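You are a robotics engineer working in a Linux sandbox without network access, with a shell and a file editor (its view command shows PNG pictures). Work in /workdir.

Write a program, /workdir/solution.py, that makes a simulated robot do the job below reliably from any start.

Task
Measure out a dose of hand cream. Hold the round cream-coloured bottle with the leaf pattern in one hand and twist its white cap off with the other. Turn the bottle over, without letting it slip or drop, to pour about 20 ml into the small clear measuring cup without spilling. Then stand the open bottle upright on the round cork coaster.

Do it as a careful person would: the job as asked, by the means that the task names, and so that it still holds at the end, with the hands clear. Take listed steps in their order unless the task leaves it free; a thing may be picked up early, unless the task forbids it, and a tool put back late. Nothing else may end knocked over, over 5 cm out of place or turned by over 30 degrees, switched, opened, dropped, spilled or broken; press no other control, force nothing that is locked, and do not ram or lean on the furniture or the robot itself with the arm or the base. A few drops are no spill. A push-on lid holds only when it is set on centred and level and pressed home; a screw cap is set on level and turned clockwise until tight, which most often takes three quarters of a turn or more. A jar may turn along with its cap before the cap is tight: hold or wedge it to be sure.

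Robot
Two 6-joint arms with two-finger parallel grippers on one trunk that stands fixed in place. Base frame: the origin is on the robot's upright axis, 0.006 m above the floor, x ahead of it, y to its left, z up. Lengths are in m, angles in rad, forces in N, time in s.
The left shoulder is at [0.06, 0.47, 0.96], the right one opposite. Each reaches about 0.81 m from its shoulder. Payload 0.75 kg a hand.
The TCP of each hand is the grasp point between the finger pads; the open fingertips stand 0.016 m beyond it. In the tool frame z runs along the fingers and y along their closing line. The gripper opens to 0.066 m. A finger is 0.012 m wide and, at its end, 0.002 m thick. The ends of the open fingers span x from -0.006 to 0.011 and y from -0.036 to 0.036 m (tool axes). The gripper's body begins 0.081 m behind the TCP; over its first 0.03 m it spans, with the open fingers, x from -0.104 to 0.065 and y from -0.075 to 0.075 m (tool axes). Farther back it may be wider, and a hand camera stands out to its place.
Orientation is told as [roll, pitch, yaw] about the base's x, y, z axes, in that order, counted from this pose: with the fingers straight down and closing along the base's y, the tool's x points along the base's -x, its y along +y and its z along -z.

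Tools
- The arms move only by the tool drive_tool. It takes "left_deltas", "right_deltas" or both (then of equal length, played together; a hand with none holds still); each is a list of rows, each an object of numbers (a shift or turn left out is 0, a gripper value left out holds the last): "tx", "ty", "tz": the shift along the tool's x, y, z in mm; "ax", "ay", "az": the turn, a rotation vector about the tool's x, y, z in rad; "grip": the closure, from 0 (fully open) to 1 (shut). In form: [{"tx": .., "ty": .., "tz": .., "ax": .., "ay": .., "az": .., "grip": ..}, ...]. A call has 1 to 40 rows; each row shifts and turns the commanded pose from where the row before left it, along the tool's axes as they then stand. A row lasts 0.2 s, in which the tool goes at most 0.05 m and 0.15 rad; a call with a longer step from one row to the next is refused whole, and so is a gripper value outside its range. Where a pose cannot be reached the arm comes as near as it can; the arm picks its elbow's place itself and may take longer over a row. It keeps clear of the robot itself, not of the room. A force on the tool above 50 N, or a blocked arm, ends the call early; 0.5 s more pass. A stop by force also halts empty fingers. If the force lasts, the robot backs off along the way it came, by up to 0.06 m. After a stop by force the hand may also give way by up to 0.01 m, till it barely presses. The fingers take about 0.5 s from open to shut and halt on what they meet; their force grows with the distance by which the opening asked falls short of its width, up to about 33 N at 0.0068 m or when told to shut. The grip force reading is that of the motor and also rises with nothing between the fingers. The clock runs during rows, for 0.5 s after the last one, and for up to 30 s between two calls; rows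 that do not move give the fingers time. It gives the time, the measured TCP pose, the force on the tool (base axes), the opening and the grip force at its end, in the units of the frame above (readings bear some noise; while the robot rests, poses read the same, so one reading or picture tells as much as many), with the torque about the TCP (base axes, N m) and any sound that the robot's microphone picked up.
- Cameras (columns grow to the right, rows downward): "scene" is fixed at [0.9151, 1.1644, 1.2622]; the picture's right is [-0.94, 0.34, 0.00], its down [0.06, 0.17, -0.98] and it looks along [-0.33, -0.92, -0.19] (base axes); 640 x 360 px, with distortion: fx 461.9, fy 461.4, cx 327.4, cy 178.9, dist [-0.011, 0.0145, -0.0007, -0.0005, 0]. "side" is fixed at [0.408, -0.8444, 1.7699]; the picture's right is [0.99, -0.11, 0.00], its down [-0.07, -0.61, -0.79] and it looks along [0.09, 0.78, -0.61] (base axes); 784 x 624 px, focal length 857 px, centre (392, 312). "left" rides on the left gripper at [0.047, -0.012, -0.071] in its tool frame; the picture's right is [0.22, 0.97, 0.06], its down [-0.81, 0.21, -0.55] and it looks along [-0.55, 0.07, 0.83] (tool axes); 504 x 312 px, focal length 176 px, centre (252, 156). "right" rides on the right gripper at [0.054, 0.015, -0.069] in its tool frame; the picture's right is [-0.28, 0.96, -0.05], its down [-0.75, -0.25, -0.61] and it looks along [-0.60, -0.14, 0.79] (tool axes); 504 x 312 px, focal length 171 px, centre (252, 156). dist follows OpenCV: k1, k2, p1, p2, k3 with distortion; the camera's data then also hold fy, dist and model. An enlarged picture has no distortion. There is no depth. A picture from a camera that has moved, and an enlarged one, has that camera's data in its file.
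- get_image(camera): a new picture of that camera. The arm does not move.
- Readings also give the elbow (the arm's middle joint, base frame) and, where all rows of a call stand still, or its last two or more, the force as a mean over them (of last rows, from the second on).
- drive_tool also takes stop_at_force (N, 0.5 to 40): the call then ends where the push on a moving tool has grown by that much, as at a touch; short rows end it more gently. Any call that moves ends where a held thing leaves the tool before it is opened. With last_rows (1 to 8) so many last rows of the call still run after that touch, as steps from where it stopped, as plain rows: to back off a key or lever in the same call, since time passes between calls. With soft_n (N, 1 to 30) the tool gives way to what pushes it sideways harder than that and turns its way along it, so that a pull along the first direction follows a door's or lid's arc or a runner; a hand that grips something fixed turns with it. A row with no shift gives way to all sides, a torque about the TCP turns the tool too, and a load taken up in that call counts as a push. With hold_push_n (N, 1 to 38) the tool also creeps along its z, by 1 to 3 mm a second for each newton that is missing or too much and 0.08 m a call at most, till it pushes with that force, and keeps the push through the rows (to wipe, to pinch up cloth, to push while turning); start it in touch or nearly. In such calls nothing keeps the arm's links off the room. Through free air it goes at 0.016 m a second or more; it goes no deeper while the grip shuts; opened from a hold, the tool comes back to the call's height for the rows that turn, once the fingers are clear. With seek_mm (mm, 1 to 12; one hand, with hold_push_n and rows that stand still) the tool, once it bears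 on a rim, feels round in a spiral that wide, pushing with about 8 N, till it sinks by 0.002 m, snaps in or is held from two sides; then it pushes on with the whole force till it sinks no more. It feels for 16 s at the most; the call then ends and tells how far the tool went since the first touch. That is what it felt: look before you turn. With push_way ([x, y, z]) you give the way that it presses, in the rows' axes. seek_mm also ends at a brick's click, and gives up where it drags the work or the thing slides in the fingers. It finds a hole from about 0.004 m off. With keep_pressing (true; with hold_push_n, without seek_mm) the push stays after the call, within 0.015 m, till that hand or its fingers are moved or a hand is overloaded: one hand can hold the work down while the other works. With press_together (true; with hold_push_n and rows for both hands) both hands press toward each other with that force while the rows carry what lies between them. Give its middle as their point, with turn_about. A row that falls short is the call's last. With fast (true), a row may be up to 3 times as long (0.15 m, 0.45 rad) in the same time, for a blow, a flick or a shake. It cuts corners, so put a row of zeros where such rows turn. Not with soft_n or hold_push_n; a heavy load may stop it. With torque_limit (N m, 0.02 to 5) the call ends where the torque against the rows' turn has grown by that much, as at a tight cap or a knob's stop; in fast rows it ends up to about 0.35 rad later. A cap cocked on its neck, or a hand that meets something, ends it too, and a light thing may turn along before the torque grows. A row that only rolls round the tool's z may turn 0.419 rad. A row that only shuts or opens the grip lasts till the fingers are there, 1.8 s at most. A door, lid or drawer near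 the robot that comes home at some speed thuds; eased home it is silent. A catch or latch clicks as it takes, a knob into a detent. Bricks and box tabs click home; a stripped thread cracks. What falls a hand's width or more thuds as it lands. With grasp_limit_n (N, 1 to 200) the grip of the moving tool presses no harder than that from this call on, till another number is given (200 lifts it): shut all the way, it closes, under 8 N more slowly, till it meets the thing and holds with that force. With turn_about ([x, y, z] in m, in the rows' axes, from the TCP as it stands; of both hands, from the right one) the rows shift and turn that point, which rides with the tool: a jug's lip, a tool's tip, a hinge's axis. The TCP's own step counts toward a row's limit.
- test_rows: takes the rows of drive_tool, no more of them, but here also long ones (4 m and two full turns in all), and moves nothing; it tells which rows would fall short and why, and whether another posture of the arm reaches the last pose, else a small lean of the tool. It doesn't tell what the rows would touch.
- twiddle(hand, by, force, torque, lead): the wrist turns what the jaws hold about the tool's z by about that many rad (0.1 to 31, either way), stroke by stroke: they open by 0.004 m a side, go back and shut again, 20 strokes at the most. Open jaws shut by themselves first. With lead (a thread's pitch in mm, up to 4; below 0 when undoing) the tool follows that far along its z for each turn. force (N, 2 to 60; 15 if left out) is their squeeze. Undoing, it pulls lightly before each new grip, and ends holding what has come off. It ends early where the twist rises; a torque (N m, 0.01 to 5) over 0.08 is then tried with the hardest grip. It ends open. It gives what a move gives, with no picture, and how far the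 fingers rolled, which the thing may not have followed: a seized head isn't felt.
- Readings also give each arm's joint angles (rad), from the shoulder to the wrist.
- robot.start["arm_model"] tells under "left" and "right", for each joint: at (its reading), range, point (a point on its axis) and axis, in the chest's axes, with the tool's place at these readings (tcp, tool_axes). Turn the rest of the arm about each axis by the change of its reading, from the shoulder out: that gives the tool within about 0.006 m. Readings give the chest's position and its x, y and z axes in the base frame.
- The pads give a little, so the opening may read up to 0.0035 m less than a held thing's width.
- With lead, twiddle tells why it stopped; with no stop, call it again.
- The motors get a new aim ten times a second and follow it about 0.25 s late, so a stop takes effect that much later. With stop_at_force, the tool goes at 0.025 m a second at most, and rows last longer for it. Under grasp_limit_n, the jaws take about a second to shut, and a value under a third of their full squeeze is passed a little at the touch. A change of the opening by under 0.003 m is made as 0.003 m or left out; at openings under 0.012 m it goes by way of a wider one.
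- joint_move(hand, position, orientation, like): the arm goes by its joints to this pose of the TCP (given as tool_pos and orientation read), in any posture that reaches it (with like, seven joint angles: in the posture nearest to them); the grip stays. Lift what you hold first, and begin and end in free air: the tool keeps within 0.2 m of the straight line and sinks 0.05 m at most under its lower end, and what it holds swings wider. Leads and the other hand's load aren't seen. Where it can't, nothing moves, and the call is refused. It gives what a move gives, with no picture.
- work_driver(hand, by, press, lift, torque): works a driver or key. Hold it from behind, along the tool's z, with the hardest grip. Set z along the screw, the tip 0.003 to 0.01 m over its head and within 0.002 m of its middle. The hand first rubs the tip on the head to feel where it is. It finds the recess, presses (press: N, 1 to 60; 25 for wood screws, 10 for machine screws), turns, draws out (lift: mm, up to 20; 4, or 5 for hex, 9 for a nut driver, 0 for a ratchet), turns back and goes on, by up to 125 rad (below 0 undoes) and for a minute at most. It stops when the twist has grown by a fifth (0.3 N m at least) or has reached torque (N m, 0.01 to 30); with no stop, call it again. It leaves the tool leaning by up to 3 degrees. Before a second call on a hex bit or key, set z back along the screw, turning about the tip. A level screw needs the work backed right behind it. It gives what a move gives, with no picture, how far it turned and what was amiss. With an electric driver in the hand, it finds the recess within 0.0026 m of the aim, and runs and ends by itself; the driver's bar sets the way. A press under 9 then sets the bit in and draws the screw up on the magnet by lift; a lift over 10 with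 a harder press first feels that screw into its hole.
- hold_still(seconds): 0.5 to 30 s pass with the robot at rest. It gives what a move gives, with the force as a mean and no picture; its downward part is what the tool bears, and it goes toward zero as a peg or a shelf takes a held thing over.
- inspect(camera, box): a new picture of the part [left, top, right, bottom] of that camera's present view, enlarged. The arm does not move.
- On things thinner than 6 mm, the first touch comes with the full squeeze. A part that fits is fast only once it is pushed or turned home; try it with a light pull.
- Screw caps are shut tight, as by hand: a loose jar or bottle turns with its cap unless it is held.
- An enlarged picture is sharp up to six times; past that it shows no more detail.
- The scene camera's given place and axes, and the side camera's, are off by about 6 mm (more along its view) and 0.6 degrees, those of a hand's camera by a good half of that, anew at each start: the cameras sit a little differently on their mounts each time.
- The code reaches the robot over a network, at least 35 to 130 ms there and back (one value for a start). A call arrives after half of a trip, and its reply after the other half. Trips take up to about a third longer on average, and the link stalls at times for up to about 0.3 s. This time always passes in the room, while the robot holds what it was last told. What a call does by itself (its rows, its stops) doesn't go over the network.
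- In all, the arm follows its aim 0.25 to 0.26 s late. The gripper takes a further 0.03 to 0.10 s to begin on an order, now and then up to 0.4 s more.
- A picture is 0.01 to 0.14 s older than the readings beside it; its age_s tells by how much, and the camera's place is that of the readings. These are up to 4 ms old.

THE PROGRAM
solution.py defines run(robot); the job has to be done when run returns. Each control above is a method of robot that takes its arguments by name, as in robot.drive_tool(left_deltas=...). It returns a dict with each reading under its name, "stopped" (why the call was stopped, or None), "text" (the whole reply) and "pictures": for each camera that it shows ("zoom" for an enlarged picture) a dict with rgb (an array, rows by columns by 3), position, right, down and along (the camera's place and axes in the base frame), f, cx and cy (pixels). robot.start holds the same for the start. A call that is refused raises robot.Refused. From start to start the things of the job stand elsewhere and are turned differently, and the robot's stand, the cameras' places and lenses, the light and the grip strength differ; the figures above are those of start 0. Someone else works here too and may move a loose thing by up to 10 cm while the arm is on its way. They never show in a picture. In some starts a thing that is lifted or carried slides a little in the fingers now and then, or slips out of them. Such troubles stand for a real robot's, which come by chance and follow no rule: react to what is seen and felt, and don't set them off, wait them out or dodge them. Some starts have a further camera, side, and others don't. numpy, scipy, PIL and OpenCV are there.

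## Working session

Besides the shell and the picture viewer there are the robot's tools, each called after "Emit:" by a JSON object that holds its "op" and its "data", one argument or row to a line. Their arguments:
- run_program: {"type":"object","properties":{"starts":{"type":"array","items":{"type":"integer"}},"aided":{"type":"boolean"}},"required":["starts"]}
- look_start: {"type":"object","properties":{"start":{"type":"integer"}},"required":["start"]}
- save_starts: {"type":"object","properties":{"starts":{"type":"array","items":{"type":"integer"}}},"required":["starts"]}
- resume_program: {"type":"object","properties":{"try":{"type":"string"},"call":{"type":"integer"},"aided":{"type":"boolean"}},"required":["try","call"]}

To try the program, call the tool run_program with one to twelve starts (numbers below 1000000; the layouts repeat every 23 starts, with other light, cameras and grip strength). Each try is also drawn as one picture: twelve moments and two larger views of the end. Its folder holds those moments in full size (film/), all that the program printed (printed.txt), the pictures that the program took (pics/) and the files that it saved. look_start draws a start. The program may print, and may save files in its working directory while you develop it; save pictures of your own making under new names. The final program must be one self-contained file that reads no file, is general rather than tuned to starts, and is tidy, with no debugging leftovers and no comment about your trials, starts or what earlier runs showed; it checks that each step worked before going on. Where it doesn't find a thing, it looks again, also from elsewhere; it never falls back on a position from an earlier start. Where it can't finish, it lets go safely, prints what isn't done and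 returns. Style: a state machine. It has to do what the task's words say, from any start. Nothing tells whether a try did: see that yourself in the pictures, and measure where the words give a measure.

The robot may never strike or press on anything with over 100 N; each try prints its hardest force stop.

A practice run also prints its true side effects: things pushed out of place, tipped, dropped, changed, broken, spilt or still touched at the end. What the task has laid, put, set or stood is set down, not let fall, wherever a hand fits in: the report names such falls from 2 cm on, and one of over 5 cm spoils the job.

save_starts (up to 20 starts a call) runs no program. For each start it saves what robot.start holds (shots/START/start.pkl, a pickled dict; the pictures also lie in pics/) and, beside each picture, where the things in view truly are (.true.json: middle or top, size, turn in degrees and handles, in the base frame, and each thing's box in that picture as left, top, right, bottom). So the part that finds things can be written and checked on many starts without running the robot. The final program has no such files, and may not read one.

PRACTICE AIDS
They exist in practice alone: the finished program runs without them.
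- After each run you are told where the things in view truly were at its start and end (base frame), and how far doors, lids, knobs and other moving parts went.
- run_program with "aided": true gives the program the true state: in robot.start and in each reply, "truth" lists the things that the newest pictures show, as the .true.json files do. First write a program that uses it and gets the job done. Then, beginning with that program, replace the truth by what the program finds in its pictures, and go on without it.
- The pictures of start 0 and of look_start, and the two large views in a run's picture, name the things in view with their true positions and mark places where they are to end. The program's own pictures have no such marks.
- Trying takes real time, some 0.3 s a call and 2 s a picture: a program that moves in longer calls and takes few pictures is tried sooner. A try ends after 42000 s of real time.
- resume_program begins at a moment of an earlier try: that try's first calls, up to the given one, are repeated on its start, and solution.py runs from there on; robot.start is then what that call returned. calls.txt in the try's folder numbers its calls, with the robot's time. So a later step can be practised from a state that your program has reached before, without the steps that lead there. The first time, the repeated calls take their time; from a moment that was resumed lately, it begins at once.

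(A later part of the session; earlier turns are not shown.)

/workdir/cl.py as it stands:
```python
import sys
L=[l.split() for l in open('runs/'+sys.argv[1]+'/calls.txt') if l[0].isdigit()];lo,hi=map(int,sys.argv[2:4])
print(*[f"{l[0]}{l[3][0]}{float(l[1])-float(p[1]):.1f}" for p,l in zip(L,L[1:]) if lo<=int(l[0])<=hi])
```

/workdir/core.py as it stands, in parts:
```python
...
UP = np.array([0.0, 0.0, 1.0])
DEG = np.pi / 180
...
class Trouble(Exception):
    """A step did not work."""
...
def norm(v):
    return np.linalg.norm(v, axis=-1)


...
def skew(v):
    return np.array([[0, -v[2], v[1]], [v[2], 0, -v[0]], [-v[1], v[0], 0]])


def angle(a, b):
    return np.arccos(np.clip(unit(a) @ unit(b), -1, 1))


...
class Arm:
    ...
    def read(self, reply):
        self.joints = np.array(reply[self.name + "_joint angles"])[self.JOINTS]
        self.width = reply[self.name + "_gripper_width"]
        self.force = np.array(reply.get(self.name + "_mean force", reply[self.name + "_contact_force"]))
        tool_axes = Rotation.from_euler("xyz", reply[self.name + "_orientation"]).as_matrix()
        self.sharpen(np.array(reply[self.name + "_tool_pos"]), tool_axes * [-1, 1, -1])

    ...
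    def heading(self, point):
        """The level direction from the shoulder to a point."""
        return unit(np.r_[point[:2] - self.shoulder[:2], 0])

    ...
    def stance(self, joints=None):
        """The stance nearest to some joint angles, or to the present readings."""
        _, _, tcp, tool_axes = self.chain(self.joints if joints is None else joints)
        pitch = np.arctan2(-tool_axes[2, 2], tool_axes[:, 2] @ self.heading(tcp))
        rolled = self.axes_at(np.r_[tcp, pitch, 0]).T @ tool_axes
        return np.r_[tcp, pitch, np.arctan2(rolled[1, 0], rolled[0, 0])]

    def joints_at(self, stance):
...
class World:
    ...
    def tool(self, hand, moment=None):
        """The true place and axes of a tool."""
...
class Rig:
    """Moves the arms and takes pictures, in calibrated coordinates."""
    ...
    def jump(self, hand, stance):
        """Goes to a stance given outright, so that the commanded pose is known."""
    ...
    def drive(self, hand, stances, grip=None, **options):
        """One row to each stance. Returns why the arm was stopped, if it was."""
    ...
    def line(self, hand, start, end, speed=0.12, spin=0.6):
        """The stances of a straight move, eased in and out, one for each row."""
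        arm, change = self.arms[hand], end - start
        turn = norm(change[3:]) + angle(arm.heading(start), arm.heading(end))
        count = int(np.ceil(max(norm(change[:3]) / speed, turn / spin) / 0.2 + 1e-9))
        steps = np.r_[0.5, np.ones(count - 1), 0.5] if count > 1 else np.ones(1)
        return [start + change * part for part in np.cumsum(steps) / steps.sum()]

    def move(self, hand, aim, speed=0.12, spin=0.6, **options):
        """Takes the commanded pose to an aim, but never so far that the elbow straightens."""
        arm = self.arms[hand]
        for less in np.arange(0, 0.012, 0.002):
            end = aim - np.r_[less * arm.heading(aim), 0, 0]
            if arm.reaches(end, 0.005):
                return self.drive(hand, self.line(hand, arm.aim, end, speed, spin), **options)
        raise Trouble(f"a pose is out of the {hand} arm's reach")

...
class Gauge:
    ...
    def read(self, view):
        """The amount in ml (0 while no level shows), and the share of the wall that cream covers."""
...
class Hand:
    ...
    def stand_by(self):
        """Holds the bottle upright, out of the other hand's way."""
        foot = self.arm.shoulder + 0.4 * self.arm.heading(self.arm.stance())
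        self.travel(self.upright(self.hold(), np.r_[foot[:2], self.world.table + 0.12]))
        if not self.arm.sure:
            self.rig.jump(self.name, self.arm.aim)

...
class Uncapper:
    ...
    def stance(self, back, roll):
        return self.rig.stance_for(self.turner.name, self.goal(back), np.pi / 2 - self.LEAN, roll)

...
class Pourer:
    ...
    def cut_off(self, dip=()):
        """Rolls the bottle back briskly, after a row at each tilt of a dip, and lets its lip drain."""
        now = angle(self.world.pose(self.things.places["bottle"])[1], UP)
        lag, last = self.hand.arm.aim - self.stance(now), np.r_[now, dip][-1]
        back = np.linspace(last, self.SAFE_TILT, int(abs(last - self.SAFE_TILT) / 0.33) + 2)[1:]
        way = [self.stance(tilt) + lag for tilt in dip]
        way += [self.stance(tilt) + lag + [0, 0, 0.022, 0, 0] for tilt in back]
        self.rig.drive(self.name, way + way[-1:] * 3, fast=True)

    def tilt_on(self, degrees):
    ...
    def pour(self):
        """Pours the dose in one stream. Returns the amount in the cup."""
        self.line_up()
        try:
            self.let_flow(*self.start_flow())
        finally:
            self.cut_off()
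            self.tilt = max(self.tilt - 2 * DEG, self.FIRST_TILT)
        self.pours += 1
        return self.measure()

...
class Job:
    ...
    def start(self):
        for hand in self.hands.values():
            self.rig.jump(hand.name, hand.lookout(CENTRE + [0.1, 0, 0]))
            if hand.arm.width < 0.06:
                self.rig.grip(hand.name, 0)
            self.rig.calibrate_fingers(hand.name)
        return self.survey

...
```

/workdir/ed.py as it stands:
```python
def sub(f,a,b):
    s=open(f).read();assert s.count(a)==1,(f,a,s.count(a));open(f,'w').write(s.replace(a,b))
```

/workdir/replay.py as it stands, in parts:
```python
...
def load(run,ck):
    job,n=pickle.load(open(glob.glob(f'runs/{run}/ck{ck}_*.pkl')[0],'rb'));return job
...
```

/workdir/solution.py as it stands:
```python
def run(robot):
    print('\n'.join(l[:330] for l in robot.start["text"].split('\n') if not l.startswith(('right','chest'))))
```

```bash
cd /workdir && cp core.py solution.py && python - <<'E'
import glob,numpy as np
np.set_printoptions(precision=1,suppress=True,linewidth=200)
A=[];N=[]
for f in sorted(glob.glob('runs/*/joints.txt')):
    try:a=np.loadtxt(f,ndmin=2)
    except Exception:continue
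    if a.shape[1]==18:A.append(a);N+=[f.split('/')[1]]*len(a)
A=np.vstack(A);q=np.degrees(A[:,9:15]);F=np.linalg.norm(A[:,15:],axis=1);print(len(A),len(set(N)))
for lo,hi in ((0,.5),(.5,1),(1,2),(2,3),(3,5),(5,8),(8,12),(12,20),(20,40),(40,200)):
    m=(abs(q[:,4])>=lo)&(abs(q[:,4])<hi);print('wrist',lo,hi,m.sum(),np.percentile(F[m],[50,90,99,100]))
for lo,hi in ((0,30),(30,40),(40,50),(50,60),(60,80),(80,200)):
    m=(q[:,2]>=lo)&(q[:,2]<hi)&(abs(q[:,4])>10)
    if m.any():print('elbow',lo,hi,m.sum(),np.percentile(F[m],[50,90,99,100]))
for i in np.argsort(-F)[:8]:print(N[i],A[i,:3],q[i],A[i,15:])
E
grep -h "STOPPED\|TEXT" runs/0[123]*/printed.txt | sed 's/^\[[0-9]*\] //' | cut -c1-230 | sed 's/[0-9.]\+/#/g' | sort | uniq -c | sort -rn | head -8
```

```text
5545 79
wrist 0 0.5 78 [23.2 28.9 31.4 31.8]
wrist 0.5 1 34 [15.9 27.4 29.1 29.1]
wrist 1 2 71 [13.9 28.  35.  35.1]
wrist 2 3 99 [14.1 27.5 32.7 36. ]
wrist 3 5 251 [13.5 27.9 32.6 33.5]
wrist 5 8 310 [16.4 28.8 33.3 34.7]
wrist 8 12 299 [12.9 26.8 32.2 33.7]
wrist 12 20 779 [13.5 23.7 33.6 35.6]
wrist 20 40 1040 [13.8 22.2 33.9 40.7]
wrist 40 200 2584 [10.6 20.9 28.8 33.7]
elbow 0 30 9 [13.4 29.2 30.1 30.2]
elbow 30 40 32 [12.2 33.  36.6 36.7]
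elbow 40 50 331 [11.6 32.3 35.3 40.7]
elbow 50 60 943 [ 9.7 25.9 31.5 37.5]
elbow 60 80 1336 [14.8 22.9 26.9 33.2]
elbow 80 200 1914 [12.7 18.7 22.1 23.6]
030_start99 [117.   1.   1.] [26.6 47.4 42.1 -0.5 25.7 50.7] [36.3 18.3  2.1]
018_start11 [130.   0.   1.] [57.8 42.5 50.2  0.7 22.5 49.5] [ 20.4 -31.4   1.7]
019_start11 [170.   0.   1.] [58.  43.5 39.5  0.7 32.3 49.2] [-17.9  29.9 -11.5]
027_start241 [187.   0.   1.] [58.  43.5 39.6  0.2 30.7 49.5] [-18.4  29.8 -10.3]
030_start310 [184.   0.   1.] [56.2 42.5 44.2  0.5 23.1 49.1] [-19.2  29.  -10.4]
019_start11 [148.   0.   1.] [ 59.1  47.   53.7  -4.5   2.3 108.6] [ 15.4 -32.4  -3.5]
028_start299 [138.   1.   1.] [ 32.9  51.9  41.5   0.5  17.  121.1] [-29.8 -18.8  -5.1]
019_start11 [194.   0.   0.] [53.7 57.2 35.3 -0.4 35.8  0.4] [-21.   28.6  -2.2]
      4 TEXT right hand out of reach, approached as far as the arm can: row # (row #: the arm can't take that pose from this posture; short by # m and # rad)
      2 TEXT left hand out of reach, approached as far as the arm can: row # (row #: the arm is stretched; short by # m and # rad)
      1 TEXT heard: thud, thud, click, click
      1 TEXT heard: thud
```

```bash
cd /workdir && cat > dev_f.py <<'E'
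import sys,pickle; sys.path.insert(0,'/workdir')
from core import *
np.set_printoptions(precision=0,suppress=True,linewidth=200)
def run(robot):
    st=pickle.load(open('/workdir/shots/2312/start.pkl','rb'))
    class R: start=st
    rig=Rig(R);rig.robot=robot;arm=rig.arms['left'];arm.read(robot.start);arm.aim=arm.stance();arm.loaded=True
    def mv(tag,s,**k):
        r=rig.move('left',s,**k);h=arm.heading(arm.stance())
        print(tag,'STOP '+' '.join(re.findall(r'row \d+|\d+ N',r)) if r else 'ok','q',np.degrees(arm.joints[[1,2,4]]),'F rad/side/up',np.array([arm.force@h,arm.force@skew(UP)@h,arm.force[2]]))
    mv('up',arm.aim+[0,0,.06,0,0],speed=.05)
    peek=np.array([.598,-.038,1.075,.32,-1.0]);hover=np.array([.582,.266,1.06,.12,0]);safe=np.array([.575,-.095,1.06,.12,-1.0])
    def reset():
        rig.jump('left',peek-np.r_[.05*arm.heading(peek),0,0]);rig.move('left',peek,speed=.05)
    for v in (.12,.08,.05):
        reset();mv(f'to hover {v}',hover,speed=v,spin=5*v)
    reset()
    for s in np.linspace(peek,hover,16)[1:7]:mv('step',s,speed=.03)
    reset();mv('radial',peek-np.r_[.08*arm.heading(peek),-.3,0])
    reset();j=arm.joints_at(peek);j[4]=-.25;mv('wrist only',arm.stance(j))
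    for v in (.12,.05):
        reset();mv(f'to safe {v}',safe,speed=v,spin=5*v);mv('back',peek,speed=v,spin=5*v)
E
cp dev_f.py solution.py
```

```text
(no output)
```

Emit:
{"op": "resume_program", "data": {
  "try": "040_start2312",
  "call": 147,
  "aided": true
}}

```text
start 2312: the program ran to its end; ended at 210 s after 32 calls; force stops 6, the hardest at 60 N; side effects: cream pump tipped; dose cup was pushed out of place; cream pump is still touched; picture: runs/043_start2312/film.png
truly, at the start (base frame, m): hand cream bottle middle [0.504, 0.0, 0.966], turned -103.0 degrees; measuring cup middle [0.627, -0.029, 0.91], turned 42.0 degrees; cork coaster middle [0.582, 0.266, 0.884], turned 153.0 degrees; lid middle [0.504, 0.0, 1.045], turned -103.0 degrees; table lamp switch middle [0.573, -0.635, 0.974], slid to -0.0 (shut 0.0, open 0.002); table lamp middle [0.631, -0.695, 1.092], turned -136.0 degrees
truly, at the end (base frame, m): hand cream bottle middle [0.602, -0.038, 1.047], turned -82.0 degrees; measuring cup middle [0.812, -0.067, 0.91], turned 108.0 degrees; cork coaster middle [0.582, 0.266, 0.884], turned 153.0 degrees; lid middle [0.438, -0.164, 0.89], turned 41.0 degrees; second sideboard drawer middle [0.515, 0.153, 0.744], slid to 0.0 (shut 0.0, open 0.288)
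truly, parts that move: table lamp switch slides from 0 (shut) to 2 (open) mm: -0 at the start, -0 to -0 on the way, -0 at the end; second sideboard drawer slides from 0 (shut) to 288 (open) mm: 0 at the start, 0 to 0 on the way, 0 at the end; lantern switch turns from -7 (shut) to 7 (open) degrees: -7 at the start, -7 to -7 on the way, -7 at the end; first sideboard drawer slides from 0 (shut) to 288 (open) mm: 0 at the start, 0 to 0 on the way, 0 at the end
up ok q [50. 47. 17.] F rad/side/up [  0.   0. -11.]
to hover 0.12 STOP row 5 50 N q [39. 69.  6.] F rad/side/up [-20.  -0.  -4.]
to hover 0.08 ok q [ 13. 113. -25.] F rad/side/up [18. -0. -7.]
to hover 0.05 ok q [ 12. 113. -26.] F rad/side/up [17. -0. -6.]
step ok q [43. 55. 14.] F rad/side/up [34. -2. -2.]
step ok q [39. 62. 10.] F rad/side/up [32. -2. -3.]
step ok q [36. 68.  6.] F rad/side/up [27.  1. -3.]
step ok q [33. 74.  3.] F rad/side/up [26.  0. -4.]
step ok q [30. 79. -1.] F rad/side/up [24. -1. -4.]
step ok q [28. 84. -4.] F rad/side/up [24. -1. -4.]
radial STOP row 4 50 N q [42. 56. 26.] F rad/side/up [-19.   0.  -4.]
wrist only ok q [ 45.  46. -13.] F rad/side/up [-30.  -1.  -5.]
to safe 0.12 ok q [49. 45.  3.] F rad/side/up [-28.   3.  -4.]
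back STOP row 4 50 N q [49. 46. 14.] F rad/side/up [-1.  0. -0.]
to safe 0.05 ok q [50. 44.  3.] F rad/side/up [-17.  -0.  -1.]
back ok q [46. 45. 19.] F rad/side/up [20. -1. -6.]
```

```bash
cd /workdir && grep -H "TEXT.*short" runs/0[0123]*/printed.txt | sed 's/runs.//; s/.printed.txt//; s/out of reach, approached as far as the arm can//' | cut -c1-200; python - <<'E'
from ed import sub
sub('src/e_rig.py','''        """The stances of a straight move, eased in and out, one for each row."""
        arm, change = self.arms[hand], end - start
        turn = norm(change[3:]) + angle(arm.heading(start), arm.heading(end))
        count = int(np.ceil(max(norm(change[:3]) / speed, turn / spin) / 0.2 + 1e-9))
        steps = np.r_[0.5, np.ones(count - 1), 0.5] if count > 1 else np.ones(1)
        return [start + change * part for part in np.cumsum(steps) / steps.sum()]
''','''        """The stances of a straight move, eased in and out, one for each row.

        A nearly straight elbow turns slowly, lest its friction be read as a blow on the tool.
        """
        arm, change, parts = self.arms[hand], end - start, np.linspace(0, 1, 21)
        turn = norm(change[3:]) + angle(arm.heading(start), arm.heading(end))
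        even = np.diff(parts) * max(norm(change[:3]) / speed, turn / spin, 0.01)
        bends = np.array([arm.joints_at(start + change * part)[2] for part in parts]) - arm.zero[1]
        elbow = np.abs(np.diff(bends)) / np.interp(bends[1:], [45 * DEG, 75 * DEG], [0.2, 1.2])
        times = np.r_[0, np.cumsum(np.maximum(even, elbow))]
        count = int(np.ceil(times[-1] / 0.2 + 1e-9))
        steps = np.r_[0.5, np.ones(count - 1), 0.5] if count > 1 else np.ones(1)
        reached = np.interp(np.cumsum(steps) / steps.sum(), times / times[-1], parts)
        return [start + change * part for part in reached]
''')
sub('src/j_pour.py','''        self.rig.drive(self.name, way + way[-1:] * 3, fast=True)
''','''        if self.rig.drive(self.name, way + way[-1:] * 3, fast=True):
            self.rig.move(self.name, np.r_[self.hand.arm.aim[:4], way[-1][4]], spin=1.6, fast=True)
            raise Trouble("the arm was stopped while rolling the bottle back")
''')
sub('src/h_hands.py','''        foot = self.arm.shoulder + 0.4 * self.arm.heading(self.arm.stance())
''','''        ahead = self.arm.heading(self.arm.stance())
        if not self.arm.sure:  # an arm sags when it is stopped
            self.rig.move(self.name, self.arm.aim + np.r_[0.06 * UP - 0.02 * ahead, 0, 0], speed=0.05)
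        foot = self.arm.shoulder + 0.4 * ahead
''')
E
cat src/[a-k]_*.py > core.py; awk 'length>110' core.py; cat fake.py | head -70 | cut -c1-200
```

```text
010_start1:[94] TEXT left hand : row 17 (row 17: the arm is stretched; short by 0.004 m and 0.052 rad)
010_start1:[100] TEXT left hand : row 5 (row 5: the arm is stretched; short by 0.003 m and 0.0 rad)
019_start16:[130] TEXT right hand : row 2 (row 2: the arm can't take that pose from this posture; short by 0.01 m and 0.07 rad)
019_start16:[137] TEXT right hand : row 3 (row 3: the arm can't take that pose from this posture; short by 0.014 m and 0.07 rad)
019_start7:[160] TEXT right hand : row 4 (row 4: the arm can't take that pose from this posture; short by 0.001 m and 0.07 rad)
029_start145:[205] TEXT right hand : row 6 (row 6: the arm can't take that pose from this posture; short by 0.012 m and 0.035 rad)
"""kinematic stand-in to test planning logic"""
import sys,time,core
from top import *
np.set_printoptions(precision=3,suppress=True,linewidth=200)
class Fake:
    class Refused(Exception):pass
    def __init__(s,d):
        s.start=d;s.a={h:Arm(h,d) for h in HANDS};s.cmd={h:(a.aim[:3].copy(),a.axes_at(a.aim)) for h,a in s.a.items()};s.q={h:a.joints.copy() for h,a in s.a.items()}
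        s.w={h:.066 for h in HANDS};s.t=0;s.n=0;s.min={}
    def step(s,h):
        a=s.a[h];p,R=s.cmd[h];pit=np.arctan2(-R[2,2],R[:,2]@a.heading(p));r=a.axes_at(np.r_[p,pit,0]).T@R;st=np.r_[p,pit,np.arctan2(r[1,0],r[0,0])]
        if not a.reaches(st,-.04): print('   UNREACHABLE',s.state,h,st)
        q=a.joints_at(st);lo,hi=np.array(Arm.LAGS[int(s.job.rig.arms[h].loaded)])*DEG*1.2
        s.q[h]=np.clip(s.q[h],q+lo,q+hi)
        J=s.job;H=J.hands[h]
        if H.arm.loaded:
            for _ in range(3):
                _,_,t,R=a.chain(s.q[h]);z=(t+R@H.hold()[0])[2]-J.rig.world.table
                if z<0:s.q[h][1]+=z/a.distance(t)
        if len(J.things.places)>=3:
            B={k:J.hands[k].balls(s.a[k].stance(s.q[k]),J.hands[k].hold() if J.hands[k].arm.loaded else None) for k in HANDS}
            g={'cup':J.things.gap(B[h],['cup']),'cap':J.things.gap(B[h],['cap']),'table':np.min(B[h][2:11,2]-B[h][2:11,3])-J.rig.world.table}
            L,R=B['left'][:22],B['right'][:22];g['arms']=np.min(norm(L[:,None,:3]-R[:,:3])-L[:,3:]-R[:,3])
            if s.state=='uncap':g.pop('arms')
            for k,v in g.items():
                if v<s.min.get(k,(9,))[0]:s.min[k]=(round(float(v),3),s.state)
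    def reply(s):
        s.n+=1;r={'stopped':None,'text':'','time_s':s.t}
        for h,a in s.a.items():
            _,_,t,R=a.chain(s.q[h]);r.update({h+'_joint angles':np.insert(s.q[h],2,0),h+'_gripper_width':s.w[h],h+'_contact_force':[0,0,0],h+'_tool_pos':t,h+'_orientation':Rotation.from_matrix(R*[-1,1
        return r
    def joint_move(s,hand,position,orientation,like):
        s.cmd[hand]=np.array(position),Rotation.from_euler('xyz',orientation).as_matrix()*[-1,1,-1];s.step(hand);s.t+=3;return s.reply()
    def drive_tool(s,fast=False,**k):
        for h in HANDS:
            for r in k.get(h+'_deltas',[]):
                p,R=s.cmd[h];d=np.array([r['tx'],r['ty'],r['tz']])/1e3;w=np.array([r['ax'],r['ay'],r['az']]);assert norm(d)<.05*(1+2*fast) and norm(w)<.15*(1+2*fast),(d,w)
                s.cmd[h]=p+R@d,R@rot(w);s.step(h);s.t+=.2
                if 'grip' in r:s.w[h]=.066*(1-r['grip']) if r['grip']<1 else(.028 if s.state=='uncap' else .055)
        s.t+=.6;return s.reply()
    def hold_still(s,seconds):s.t+=seconds;return s.reply()
def sim(st,jit=0):
    d,t=load(st);f=Fake(d);J=f.job=Job(f);W=J.rig.world;z=t['cork coaster']['centre'][2]-.0024;W.values[W.top]=z
    rng=np.random.default_rng(st+jit)
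    while 1:
        T={k:np.r_[t[n]['centre'][:2]+rng.uniform(-.05,.05,2)*(jit>0),z] for k,n in(('bottle','hand cream bottle'),('cup','measuring cup'),('coaster','cork coaster'))}
        if min(norm(T[a]-T[b]) for a in T for b in T if a<b)>.075:break
    LX,LY=t['rechargeable lantern']['centre'][:2] if 'rechargeable lantern' in t else (.5,.6)
    def find(k,v):J.things.places[k]=W.standing(T[k]);return True
    J.things.find=find;J.things.observe=lambda c,k:True;J.rig.calibrate_fingers=lambda h:True
    class V:
        camera='scene';moment=None
        def __setattr__(s,k,v):pass
        eye=np.array([1.5,0,2])
        def project(s,p):return p
        def wooden(s,p):return ((p[...,2]>z+.03)|((p[...,0]>.39)&(p[...,0]<.85)&(norm(p-[.5,LY-.6,z])>.045)&(norm(p-[.64,LY-.16,z])>.06)&(norm(p-T['coaster'])>.046)))&(norm(p[...,:2]-[LX,LY])>.046)&(p
    J.rig.view=lambda c:V()
    t0=[None]
    def gauge(self,*a):
        f.t+=.2;J.rig.time=f.t
        if t0[0] is None and W.pose(J.things.places['bottle'])[1][2]<-.25:t0[0]=f.t
        return (0,0) if t0[0] is None else(min(16+3*(f.t-t0[0]>14),5*(f.t-t0[0])),.2)
    core.Pourer.gauge=gauge
    state=J.start;log=[];t1=time.time()
    try:
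        while state and len(log)<25:
            f.state=state.__name__;state=state()
            if f.state=='pick_up':log.append(J.holder.name[0].upper()+'%.0f'%(J.holder.pitch/DEG))
            elif f.state=='hand_over':log.append('over%s'%J.things.foot('bottle')[:2].round(2))
            elif f.state=='park_cap':log.append('cap%s'%J.things.foot('cap')[:2].round(2))
```

```bash
cd /workdir && python - <<'E'
from ed import sub
sub('src/j_pour.py','''            self.cut_off()
            self.tilt = max(self.tilt - 2 * DEG, self.FIRST_TILT)
''','''            self.tilt = max(self.tilt - 2 * DEG, self.FIRST_TILT)
            self.cut_off()
''')
E
cat src/[a-k]_*.py > core.py; cp core.py solution.py; python fake.py 0 > f0.txt 2>&1; grep -c "TROU\|UNRE\|Error" f0.txt; sed -n '8p;13p' f0.txt | cut -c1-200; python fake.py 1 2>&1 | grep "TROU\|UNRE\|Error" | cut -c1-200| head -3; python - <<'E'
import pickle
from core import *
np.set_printoptions(precision=2,suppress=True,linewidth=200)
st=pickle.load(open('shots/2312/start.pkl','rb'))
class R: start=st
rig=Rig(R);arm=rig.arms['left']
peek=np.array([.598,-.038,1.075,.32,-1.0]);hover=np.array([.582,.266,1.06,.12,0])
L=np.array([peek]+rig.line('left',peek,hover));print(len(L),norm(np.diff(L[:,:3],axis=0))/.2, len(rig.line('left',peek,peek)),len(rig.line('left',peek,peek+[0,0,.0013,0,.016])))
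E
```

```text
0
3 R8 cap[0.44 0.16] pour over[ 0.54 -0.04] L8 stand t184 n81 {}
The cup holds 19.0 ml.
19 [0.01 0.02 0.02 0.03 0.04 0.06 0.1  0.12 0.12 0.12 0.12 0.12 0.12 0.12 0.12 0.12 0.12 0.06] 1 1
```

Emit:
{"op": "run_program", "data": {
  "starts": [2312,3450,3452,3457,3461,3462,3468,3471]
}}

```text
start 2312: the program ran to its end; ended at 182 s after 163 calls; force stops 1, the hardest at 50 N; side effects: none; picture: runs/044_start2312/film.png
truly, at the start (base frame, m): hand cream bottle middle [0.504, 0.0, 0.966], turned -103.0 degrees; measuring cup middle [0.627, -0.029, 0.91], turned 42.0 degrees; cork coaster middle [0.582, 0.266, 0.884], turned 153.0 degrees; lid middle [0.504, 0.0, 1.045], turned -103.0 degrees; table lamp switch middle [0.573, -0.635, 0.974], slid to -0.0 (shut 0.0, open 0.002); table lamp middle [0.631, -0.695, 1.092], turned -136.0 degrees
truly, at the end (base frame, m): hand cream bottle middle [0.583, 0.265, 0.971], turned -78.0 degrees; measuring cup middle [0.627, -0.029, 0.91], turned 42.0 degrees; cork coaster middle [0.584, 0.266, 0.884], turned 153.0 degrees; lid middle [0.441, -0.161, 0.89], turned 40.0 degrees
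truly, parts that move: table lamp switch slides from 0 (shut) to 2 (open) mm: -0 at the start, -0 to -0 on the way, -0 at the end; second sideboard drawer slides from 0 (shut) to 288 (open) mm: 0 at the start, 0 to 0 on the way, 0 at the end; third sideboard drawer slides from 0 (shut) to 288 (open) mm: 0 at the start, 0 to 0 on the way, 0 at the end; lantern switch turns from -7 (shut) to 7 (open) degrees: -7 at the start, -7 to -7 on the way, -7 at the end; first sideboard drawer slides from 0 (shut) to 288 (open) mm: 0 at the start, 0 to 0 on the way, 0 at the end
pour: Trouble('stopped in row 3 (left hand): the force on the tool passed its limit at 50 N (the readings are from after the stop); the commanded pose is now the measured one')
The cup holds 19.3 ml.

start 3450: the program ran to its end; ended at 218 s after 195 calls; force stops 0; side effects: none; picture: runs/044_start3450/film.png
truly, at the start (base frame, m): hand cream bottle middle [0.597, -0.02, 0.958], turned -32.0 degrees; measuring cup middle [0.708, -0.122, 0.902], turned 44.0 degrees; cork coaster middle [0.661, 0.239, 0.877], turned -142.0 degrees; lid middle [0.597, -0.02, 1.038], turned -32.0 degrees
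truly, at the end (base frame, m): hand cream bottle middle [0.662, 0.237, 0.963], turned -9.0 degrees; measuring cup middle [0.708, -0.122, 0.902], turned 44.0 degrees; cork coaster middle [0.662, 0.238, 0.877], turned -142.0 degrees
truly, parts that move: third sideboard drawer slides from 0 (shut) to 288 (open) mm: 0 at the start, 0 to 0 on the way, 0 at the end; second sideboard drawer slides from 0 (shut) to 288 (open) mm: 0 at the start, 0 to 0 on the way, 0 at the end; first sideboard drawer slides from 0 (shut) to 288 (open) mm: 0 at the start, 0 to 0 on the way, 0 at the end; radio volume knob turns from 0 (shut) to 270 (open) degrees: 0 at the start, 0 to 0 on the way, 0 at the end
The cup holds 19.7 ml.

start 3452: the program ran to its end; ended at 181 s after 159 calls; force stops 0; side effects: none; picture: runs/044_start3452/film.png
truly, at the start (base frame, m): hand cream bottle middle [0.463, -0.482, 0.963], turned 91.0 degrees; measuring cup middle [0.756, -0.508, 0.906], turned 55.0 degrees; cork coaster middle [0.558, -0.392, 0.881], turned -101.0 degrees; lid middle [0.463, -0.482, 1.042], turned 91.0 degrees; rechargeable lantern middle [0.484, 0.249, 0.994], turned -40.0 degrees; lantern switch middle [0.452, 0.211, 0.914], turned to -7.0 degrees (shut -7.0, open 7.0)
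truly, at the end (base frame, m): hand cream bottle middle [0.559, -0.392, 0.967], turned 101.0 degrees; measuring cup middle [0.756, -0.508, 0.906], turned 55.0 degrees; cork coaster middle [0.559, -0.391, 0.881], turned -101.0 degrees; rechargeable lantern middle [0.484, 0.249, 0.994], turned -40.0 degrees; lantern switch middle [0.452, 0.211, 0.914], turned to -7.0 degrees (shut -7.0, open 7.0)
truly, parts that move: lantern switch turns from -7 (shut) to 7 (open) degrees: -7 at the start, -7 to -7 on the way, -7 at the end; second sideboard drawer slides from 0 (shut) to 288 (open) mm: 0 at the start, 0 to 0 on the way, 0 at the end; third sideboard drawer slides from 0 (shut) to 288 (open) mm: 0 at the start, 0 to 0 on the way, 0 at the end; first sideboard drawer slides from 0 (shut) to 288 (open) mm: 0 at the start, 0 to 0 on the way, 0 at the end
The cup holds 19.2 ml.

start 3457: the program ran to its end; ended at 172 s after 189 calls; force stops 0; side effects: none; picture: runs/044_start3457/film.png
truly, at the start (base frame, m): hand cream bottle middle [0.434, -0.044, 0.96], turned 22.0 degrees; measuring cup middle [0.741, -0.198, 0.903], turned 148.0 degrees; cork coaster middle [0.545, 0.021, 0.878], turned 15.0 degrees; lid middle [0.434, -0.044, 1.039], turned 22.0 degrees
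truly, at the end (base frame, m): hand cream bottle middle [0.547, 0.022, 0.964], turned 19.0 degrees; measuring cup middle [0.741, -0.198, 0.903], turned 148.0 degrees; cork coaster middle [0.547, 0.022, 0.878], turned 15.0 degrees; lid middle [0.444, 0.154, 0.884], turned -156.0 degrees
truly, parts that move: second sideboard drawer slides from 0 (shut) to 288 (open) mm: 0 at the start, 0 to 0 on the way, 0 at the end; third sideboard drawer slides from 0 (shut) to 288 (open) mm: 0 at the start, 0 to 0 on the way, 0 at the end; lantern switch turns from -7 (shut) to 7 (open) degrees: -7 at the start, -7 to -7 on the way, -7 at the end; first sideboard drawer slides from 0 (shut) to 288 (open) mm: 0 at the start, 0 to 0 on the way, 0 at the end; radio volume knob turns from 0 (shut) to 270 (open) degrees: 0 at the start, 0 to 0 on the way, 0 at the end; radio tuning knob turns from 0 (shut) to 270 (open) degrees: 0 at the start, 0 to 0 on the way, 0 at the end
The cup holds 18.7 ml.

start 3461: the program ran to its end; ended at 226 s after 218 calls; force stops 0; side effects: none; picture: runs/044_start3461/film.png
truly, at the start (base frame, m): hand cream bottle middle [0.636, -0.08, 0.972], turned -66.0 degrees; measuring cup middle [0.501, -0.127, 0.916], turned 151.0 degrees; cork coaster middle [0.701, 0.085, 0.891], turned -8.0 degrees; lid middle [0.636, -0.08, 1.052], turned -66.0 degrees
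truly, at the end (base frame, m): hand cream bottle middle [0.699, 0.082, 0.977], turned -42.0 degrees; measuring cup middle [0.501, -0.127, 0.916], turned 151.0 degrees; cork coaster middle [0.701, 0.085, 0.891], turned -8.0 degrees; lid middle [0.423, -0.322, 0.896], turned 73.0 degrees
truly, parts that move: second sideboard drawer slides from 0 (shut) to 288 (open) mm: 0 at the start, 0 to 0 on the way, 0 at the end; third sideboard drawer slides from 0 (shut) to 288 (open) mm: 0 at the start, 0 to 0 on the way, 0 at the end; first sideboard drawer slides from 0 (shut) to 288 (open) mm: 0 at the start, 0 to 0 on the way, 0 at the end
The cup holds 19.9 ml.

start 3462: the program ran to its end; ended at 172 s after 171 calls; force stops 0; side effects: none; picture: runs/044_start3462/film.png
truly, at the start (base frame, m): hand cream bottle middle [0.504, 0.0, 0.966], turned -103.0 degrees; measuring cup middle [0.627, -0.029, 0.91], turned 42.0 degrees; cork coaster middle [0.582, 0.266, 0.884], turned 153.0 degrees; lid middle [0.504, 0.0, 1.045], turned -103.0 degrees
truly, at the end (base frame, m): hand cream bottle middle [0.584, 0.265, 0.971], turned -79.0 degrees; measuring cup middle [0.627, -0.029, 0.91], turned 42.0 degrees; cork coaster middle [0.582, 0.266, 0.884], turned 153.0 degrees; lid middle [0.437, -0.161, 0.89], turned 38.0 degrees
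truly, parts that move: second sideboard drawer slides from 0 (shut) to 288 (open) mm: 0 at the start, 0 to 0 on the way, 0 at the end; third sideboard drawer slides from 0 (shut) to 288 (open) mm: 0 at the start, 0 to 0 on the way, 0 at the end; first sideboard drawer slides from 0 (shut) to 288 (open) mm: 0 at the start, 0 to 0 on the way, 0 at the end
The cup holds 18.9 ml.

start 3468: the program ran to its end; ended at 182 s after 184 calls; force stops 0; side effects: none; picture: runs/044_start3468/film.png
truly, at the start (base frame, m): hand cream bottle middle [0.5, 0.299, 0.973], turned 134.0 degrees; measuring cup middle [0.722, 0.143, 0.916], turned 85.0 degrees; cork coaster middle [0.681, 0.333, 0.891], turned -63.0 degrees; lid middle [0.5, 0.299, 1.052], turned 134.0 degrees; table lamp switch middle [0.571, -0.445, 0.981], slid to -0.0 (shut 0.0, open 0.002); table lamp middle [0.65, -0.418, 1.099], turned -72.0 degrees
truly, at the end (base frame, m): hand cream bottle middle [0.683, 0.333, 0.978], turned 143.0 degrees; measuring cup middle [0.722, 0.143, 0.916], turned 85.0 degrees; cork coaster middle [0.683, 0.333, 0.891], turned -63.0 degrees; lid middle [0.466, -0.151, 0.897], turned -106.0 degrees; table lamp switch middle [0.571, -0.445, 0.981], slid to -0.0 (shut 0.0, open 0.002)
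truly, parts that move: table lamp switch slides from 0 (shut) to 2 (open) mm: -0 at the start, -0 to -0 on the way, -0 at the end; ceiling fan dial turns from 0 (shut) to 120 (open) degrees: -0 at the start, -0 to -0 on the way, -0 at the end; second sideboard drawer slides from 0 (shut) to 288 (open) mm: 0 at the start, 0 to 0 on the way, 0 at the end; third sideboard drawer slides from 0 (shut) to 288 (open) mm: 0 at the start, 0 to 0 on the way, 0 at the end; radio volume knob turns from 0 (shut) to 270 (open) degrees: 0 at the start, 0 to 0 on the way, 0 at the end; radio tuning knob turns from 0 (shut) to 270 (open) degrees: 0 at the start, 0 to 0 on the way, 0 at the end; fourth sideboard drawer slides from 0 (shut) to 288 (open) mm: -0 at the start, -0 to -0 on the way, -0 at the end
The cup holds 18.6 ml.

start 3471: the program ran to its end; ended at 210 s after 191 calls; force stops 0; side effects: none; picture: runs/044_start3471/film.png
truly, at the start (base frame, m): hand cream bottle middle [0.567, 0.003, 0.962], turned -165.0 degrees; measuring cup middle [0.723, -0.168, 0.906], turned -67.0 degrees; cork coaster middle [0.715, 0.163, 0.881], turned 154.0 degrees; lid middle [0.567, 0.003, 1.042], turned -165.0 degrees
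truly, at the end (base frame, m): hand cream bottle middle [0.716, 0.161, 0.967], turned -146.0 degrees; measuring cup middle [0.723, -0.168, 0.906], turned -67.0 degrees; cork coaster middle [0.717, 0.162, 0.881], turned 154.0 degrees; rechargeable lantern middle [0.433, 0.626, 0.993], turned -137.0 degrees; lid middle [0.436, 0.16, 0.886], turned 21.0 degrees
truly, parts that move: second sideboard drawer slides from 0 (shut) to 288 (open) mm: 0 at the start, 0 to 0 on the way, 0 at the end; third sideboard drawer slides from 0 (shut) to 288 (open) mm: 0 at the start, 0 to 0 on the way, 0 at the end; first sideboard drawer slides from 0 (shut) to 288 (open) mm: 0 at the start, 0 to 0 on the way, 0 at the end; radio volume knob turns from 0 (shut) to 270 (open) degrees: 0 at the start, 0 to 0 on the way, 0 at the end; radio tuning knob turns from 0 (shut) to 270 (open) degrees: 0 at the start, 0 to 0 on the way, 0 at the end
The cup holds 20.9 ml.
```

```bash
cd /workdir && python cl.py 044_start2312 98 146; python - <<'E'
import pickle
from core import *
np.set_printoptions(precision=2,suppress=True,linewidth=200)
st=pickle.load(open('shots/2312/start.pkl','rb'))
class R: start=st
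rig=Rig(R);arm=rig.arms['left']
peek=np.array([.581,-.043,1.085,.30,-1.0]);safe=np.array([.575,-.095,1.04,.11,-1.0])
L=np.array([safe]+rig.line('left',safe,peek));J=np.array([arm.joints_at(s) for s in L]);print((np.diff(J,axis=0)/.2)[:,[1,2,4]].T)
E
```

```text
98d2.0 99d1.4 100d4.1 101d4.7 102i0.1 103i0.2 104d1.7 105i0.1 106i0.2 107i0.2 108d2.2 109i0.1 110d1.3 111i0.2 112d0.9 113i0.1 114d0.9 115i0.1 116d0.9 117i0.1 118d0.8 119i0.2 120d0.8 121i0.2 122d0.8 123i0.1 124d0.9 125i0.1 126d1.1 127i0.1 128d0.8 129i0.2 130i0.1 131i0.2 132i0.1 133i0.2 134i0.1 135d1.9 136d1.0 137d2.2 138d3.9 139j0.8 140i0.2 141i0.2 142d5.1 143i0.1 144i0.2 145d1.6 146i0.2
[[-0.16 -0.33 -0.26 -0.11]
 [ 0.1   0.14  0.01 -0.04]
 [ 0.19  0.51  0.58  0.31]]
```

```bash
cd /workdir && cp core.py final_v3.py && python - <<'E'
from ed import sub
sub('src/e_rig.py','''        A nearly straight elbow turns slowly, lest its friction be read as a blow on the tool.
''','''        A nearly straight arm turns its joints slowly, lest their friction be read as a blow on the tool.
''')
sub('src/e_rig.py','''        bends = np.array([arm.joints_at(start + change * part)[2] for part in parts]) - arm.zero[1]
        elbow = np.abs(np.diff(bends)) / np.interp(bends[1:], [45 * DEG, 75 * DEG], [0.2, 1.2])
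        times = np.r_[0, np.cumsum(np.maximum(even, elbow))]
''','''        bends = np.array([arm.joints_at(start + change * part)[[1, 2, 4]] for part in parts]) - arm.zero
        allowed = np.interp(bends[1:, 1], [45 * DEG, 75 * DEG], [0.22, 2.0])
        slowed = np.abs(np.diff(bends, axis=0)) @ [1, 1, 0.3] / allowed
        times = np.r_[0, np.cumsum(np.maximum(even, slowed))]
''')
E
cat src/[a-k]_*.py > core.py; awk 'length>110' core.py; cp core.py solution.py; python fake.py 0 2>&1 | grep -c "TROU\|UNRE\|Error"
```

```text
0
```

Emit:
{"op": "run_program", "data": {
  "starts": [2312,4601,4603,4606,4611,4617,4620]
}}

```text
start 2312: the program ran to its end; ended at 183 s after 167 calls; force stops 0; side effects: none; picture: runs/045_start2312/film.png
truly, at the start (base frame, m): hand cream bottle middle [0.504, 0.0, 0.966], turned -103.0 degrees; measuring cup middle [0.627, -0.029, 0.91], turned 42.0 degrees; cork coaster middle [0.582, 0.266, 0.884], turned 153.0 degrees; lid middle [0.504, 0.0, 1.045], turned -103.0 degrees; table lamp switch middle [0.573, -0.635, 0.974], slid to -0.0 (shut 0.0, open 0.002); table lamp middle [0.631, -0.695, 1.092], turned -136.0 degrees
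truly, at the end (base frame, m): hand cream bottle middle [0.583, 0.263, 0.971], turned -78.0 degrees; measuring cup middle [0.627, -0.029, 0.91], turned 42.0 degrees; cork coaster middle [0.583, 0.266, 0.884], turned 153.0 degrees; lid middle [0.44, -0.158, 0.89], turned 42.0 degrees
truly, parts that move: table lamp switch slides from 0 (shut) to 2 (open) mm: -0 at the start, -0 to -0 on the way, -0 at the end; second sideboard drawer slides from 0 (shut) to 288 (open) mm: 0 at the start, 0 to 0 on the way, 0 at the end; third sideboard drawer slides from 0 (shut) to 288 (open) mm: 0 at the start, 0 to 0 on the way, 0 at the end; lantern switch turns from -7 (shut) to 7 (open) degrees: -7 at the start, -7 to -7 on the way, -7 at the end; first sideboard drawer slides from 0 (shut) to 288 (open) mm: 0 at the start, 0 to 0 on the way, 0 at the end
The cup holds 21.3 ml.

start 4601: the program ran to its end; ended at 210 s after 192 calls; force stops 0; side effects: none; picture: runs/045_start4601/film.png
truly, at the start (base frame, m): hand cream bottle middle [0.473, -0.033, 0.962], turned -23.0 degrees; measuring cup middle [0.62, -0.16, 0.906], turned 147.0 degrees; cork coaster middle [0.703, 0.116, 0.88], turned 76.0 degrees; lid middle [0.473, -0.033, 1.041], turned -23.0 degrees
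truly, at the end (base frame, m): hand cream bottle middle [0.706, 0.115, 0.967], turned -13.0 degrees; measuring cup middle [0.62, -0.16, 0.906], turned 147.0 degrees; cork coaster middle [0.704, 0.115, 0.88], turned 76.0 degrees; lid middle [0.449, 0.158, 0.886], turned 160.0 degrees; rechargeable lantern middle [0.443, 0.626, 0.993], turned -34.0 degrees; lantern switch middle [0.415, 0.585, 0.913], turned to -7.0 degrees (shut -7.0, open 7.0)
truly, parts that move: second sideboard drawer slides from 0 (shut) to 288 (open) mm: 0 at the start, 0 to 0 on the way, 0 at the end; third sideboard drawer slides from 0 (shut) to 288 (open) mm: 0 at the start, 0 to 0 on the way, 0 at the end; first sideboard drawer slides from 0 (shut) to 288 (open) mm: 0 at the start, 0 to 0 on the way, 0 at the end; lantern switch turns from -7 (shut) to 7 (open) degrees: -7 at the start, -7 to -7 on the way, -7 at the end; radio volume knob turns from 0 (shut) to 270 (open) degrees: 0 at the start, 0 to 0 on the way, 0 at the end
The cup holds 21.8 ml.

start 4603: the program ran to its end; ended at 209 s after 193 calls; force stops 0; side effects: none; picture: runs/045_start4603/film.png
truly, at the start (base frame, m): hand cream bottle middle [0.527, 0.127, 0.97], turned 58.0 degrees; measuring cup middle [0.628, -0.15, 0.913], turned -161.0 degrees; cork coaster middle [0.742, 0.139, 0.888], turned -1.0 degrees; lid middle [0.527, 0.127, 1.049], turned 58.0 degrees
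truly, at the end (base frame, m): hand cream bottle middle [0.742, 0.136, 0.974], turned 65.0 degrees; measuring cup middle [0.628, -0.15, 0.913], turned -161.0 degrees; cork coaster middle [0.743, 0.139, 0.888], turned -1.0 degrees; lid middle [0.438, 0.163, 0.894], turned -117.0 degrees
truly, parts that move: second sideboard drawer slides from 0 (shut) to 288 (open) mm: 0 at the start, 0 to 0 on the way, 0 at the end; first sideboard drawer slides from 0 (shut) to 288 (open) mm: 0 at the start, 0 to 0 on the way, 0 at the end; third sideboard drawer slides from 0 (shut) to 288 (open) mm: 0 at the start, 0 to 0 on the way, 0 at the end
The cup holds 20.1 ml.

start 4606: the program ran to its end; ended at 182 s after 178 calls; force stops 0; side effects: none; picture: runs/045_start4606/film.png
truly, at the start (base frame, m): hand cream bottle middle [0.687, 0.153, 0.96], turned 66.0 degrees; measuring cup middle [0.526, 0.136, 0.904], turned 0.0 degrees; cork coaster middle [0.679, 0.286, 0.879], turned -49.0 degrees; ceiling fan dial middle [0.22, -0.784, 1.246], turned to -0.0 degrees (shut 0.0, open 120.0); table lamp switch middle [0.647, -0.527, 0.969], slid to -0.0 (shut 0.0, open 0.002); lid middle [0.687, 0.153, 1.04], turned 66.0 degrees
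truly, at the end (base frame, m): hand cream bottle middle [0.679, 0.283, 0.965], turned 76.0 degrees; measuring cup middle [0.526, 0.136, 0.904], turned 0.0 degrees; cork coaster middle [0.681, 0.285, 0.879], turned -49.0 degrees; lid middle [0.458, -0.166, 0.884], turned -166.0 degrees
truly, parts that move: ceiling fan dial turns from 0 (shut) to 120 (open) degrees: -0 at the start, -0 to -0 on the way, -0 at the end; table lamp switch slides from 0 (shut) to 2 (open) mm: -0 at the start, -0 to -0 on the way, -0 at the end; second sideboard drawer slides from 0 (shut) to 288 (open) mm: 0 at the start, 0 to 0 on the way, 0 at the end; third sideboard drawer slides from 0 (shut) to 288 (open) mm: 0 at the start, 0 to 0 on the way, 0 at the end; radio volume knob turns from 0 (shut) to 270 (open) degrees: 0 at the start, 0 to 0 on the way, 0 at the end; radio tuning knob turns from 0 (shut) to 270 (open) degrees: 0 at the start, 0 to 0 on the way, 0 at the end; fourth sideboard drawer slides from 0 (shut) to 288 (open) mm: -0 at the start, -0 to -0 on the way, -0 at the end
The cup holds 20.0 ml.

start 4611: the program ran to its end; ended at 220 s after 208 calls; force stops 0; side effects: none; picture: runs/045_start4611/film.png
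truly, at the start (base frame, m): hand cream bottle middle [0.636, -0.08, 0.972], turned -66.0 degrees; measuring cup middle [0.501, -0.127, 0.916], turned 151.0 degrees; cork coaster middle [0.701, 0.085, 0.891], turned -8.0 degrees; lid middle [0.636, -0.08, 1.052], turned -66.0 degrees
truly, at the end (base frame, m): hand cream bottle middle [0.7, 0.084, 0.977], turned -41.0 degrees; measuring cup middle [0.501, -0.127, 0.916], turned 151.0 degrees; cork coaster middle [0.701, 0.085, 0.891], turned -8.0 degrees; lid middle [0.42, -0.319, 0.896], turned 73.0 degrees
truly, parts that move: second sideboard drawer slides from 0 (shut) to 288 (open) mm: 0 at the start, 0 to 0 on the way, 0 at the end; third sideboard drawer slides from 0 (shut) to 288 (open) mm: 0 at the start, 0 to 0 on the way, 0 at the end; first sideboard drawer slides from 0 (shut) to 288 (open) mm: 0 at the start, 0 to 0 on the way, 0 at the end
The cup holds 18.7 ml.

start 4617: the program ran to its end; ended at 207 s after 194 calls; force stops 0; side effects: none; picture: runs/045_start4617/film.png
truly, at the start (base frame, m): hand cream bottle middle [0.602, -0.06, 0.965], turned 95.0 degrees; measuring cup middle [0.485, -0.261, 0.909], turned -2.0 degrees; cork coaster middle [0.704, 0.121, 0.884], turned -83.0 degrees; lid middle [0.602, -0.06, 1.045], turned 95.0 degrees
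truly, at the end (base frame, m): hand cream bottle middle [0.704, 0.118, 0.97], turned 120.0 degrees; measuring cup middle [0.485, -0.261, 0.909], turned -2.0 degrees; cork coaster middle [0.705, 0.12, 0.884], turned -83.0 degrees; lid middle [0.46, 0.156, 0.889], turned -72.0 degrees
truly, parts that move: second sideboard drawer slides from 0 (shut) to 288 (open) mm: 0 at the start, 0 to 0 on the way, 0 at the end; third sideboard drawer slides from 0 (shut) to 288 (open) mm: 0 at the start, 0 to 0 on the way, 0 at the end; first sideboard drawer slides from 0 (shut) to 288 (open) mm: 0 at the start, 0 to 0 on the way, 0 at the end; radio volume knob turns from 0 (shut) to 270 (open) degrees: 0 at the start, 0 to 0 on the way, 0 at the end
The cup holds 19.6 ml.

start 4620: the program ran to its end; ended at 212 s after 193 calls; force stops 0; side effects: none; picture: runs/045_start4620/film.png
truly, at the start (base frame, m): hand cream bottle middle [0.672, -0.086, 0.971], turned -173.0 degrees; measuring cup middle [0.592, -0.113, 0.915], turned -158.0 degrees; cork coaster middle [0.518, 0.101, 0.889], turned 41.0 degrees; lid middle [0.672, -0.086, 1.05], turned -173.0 degrees
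truly, at the end (base frame, m): hand cream bottle middle [0.516, 0.103, 0.976], turned -153.0 degrees; measuring cup middle [0.592, -0.113, 0.915], turned -158.0 degrees; cork coaster middle [0.518, 0.102, 0.889], turned 41.0 degrees; lid middle [0.437, 0.181, 0.895], turned 21.0 degrees
truly, parts that move: second sideboard drawer slides from 0 (shut) to 288 (open) mm: 0 at the start, 0 to 0 on the way, 0 at the end; third sideboard drawer slides from 0 (shut) to 288 (open) mm: 0 at the start, 0 to 0 on the way, 0 at the end
The cup holds 18.8 ml.
```

```bash
cd /workdir && cp solution.py final_v4.py && cmp core.py solution.py
```

```text
(no output)
```

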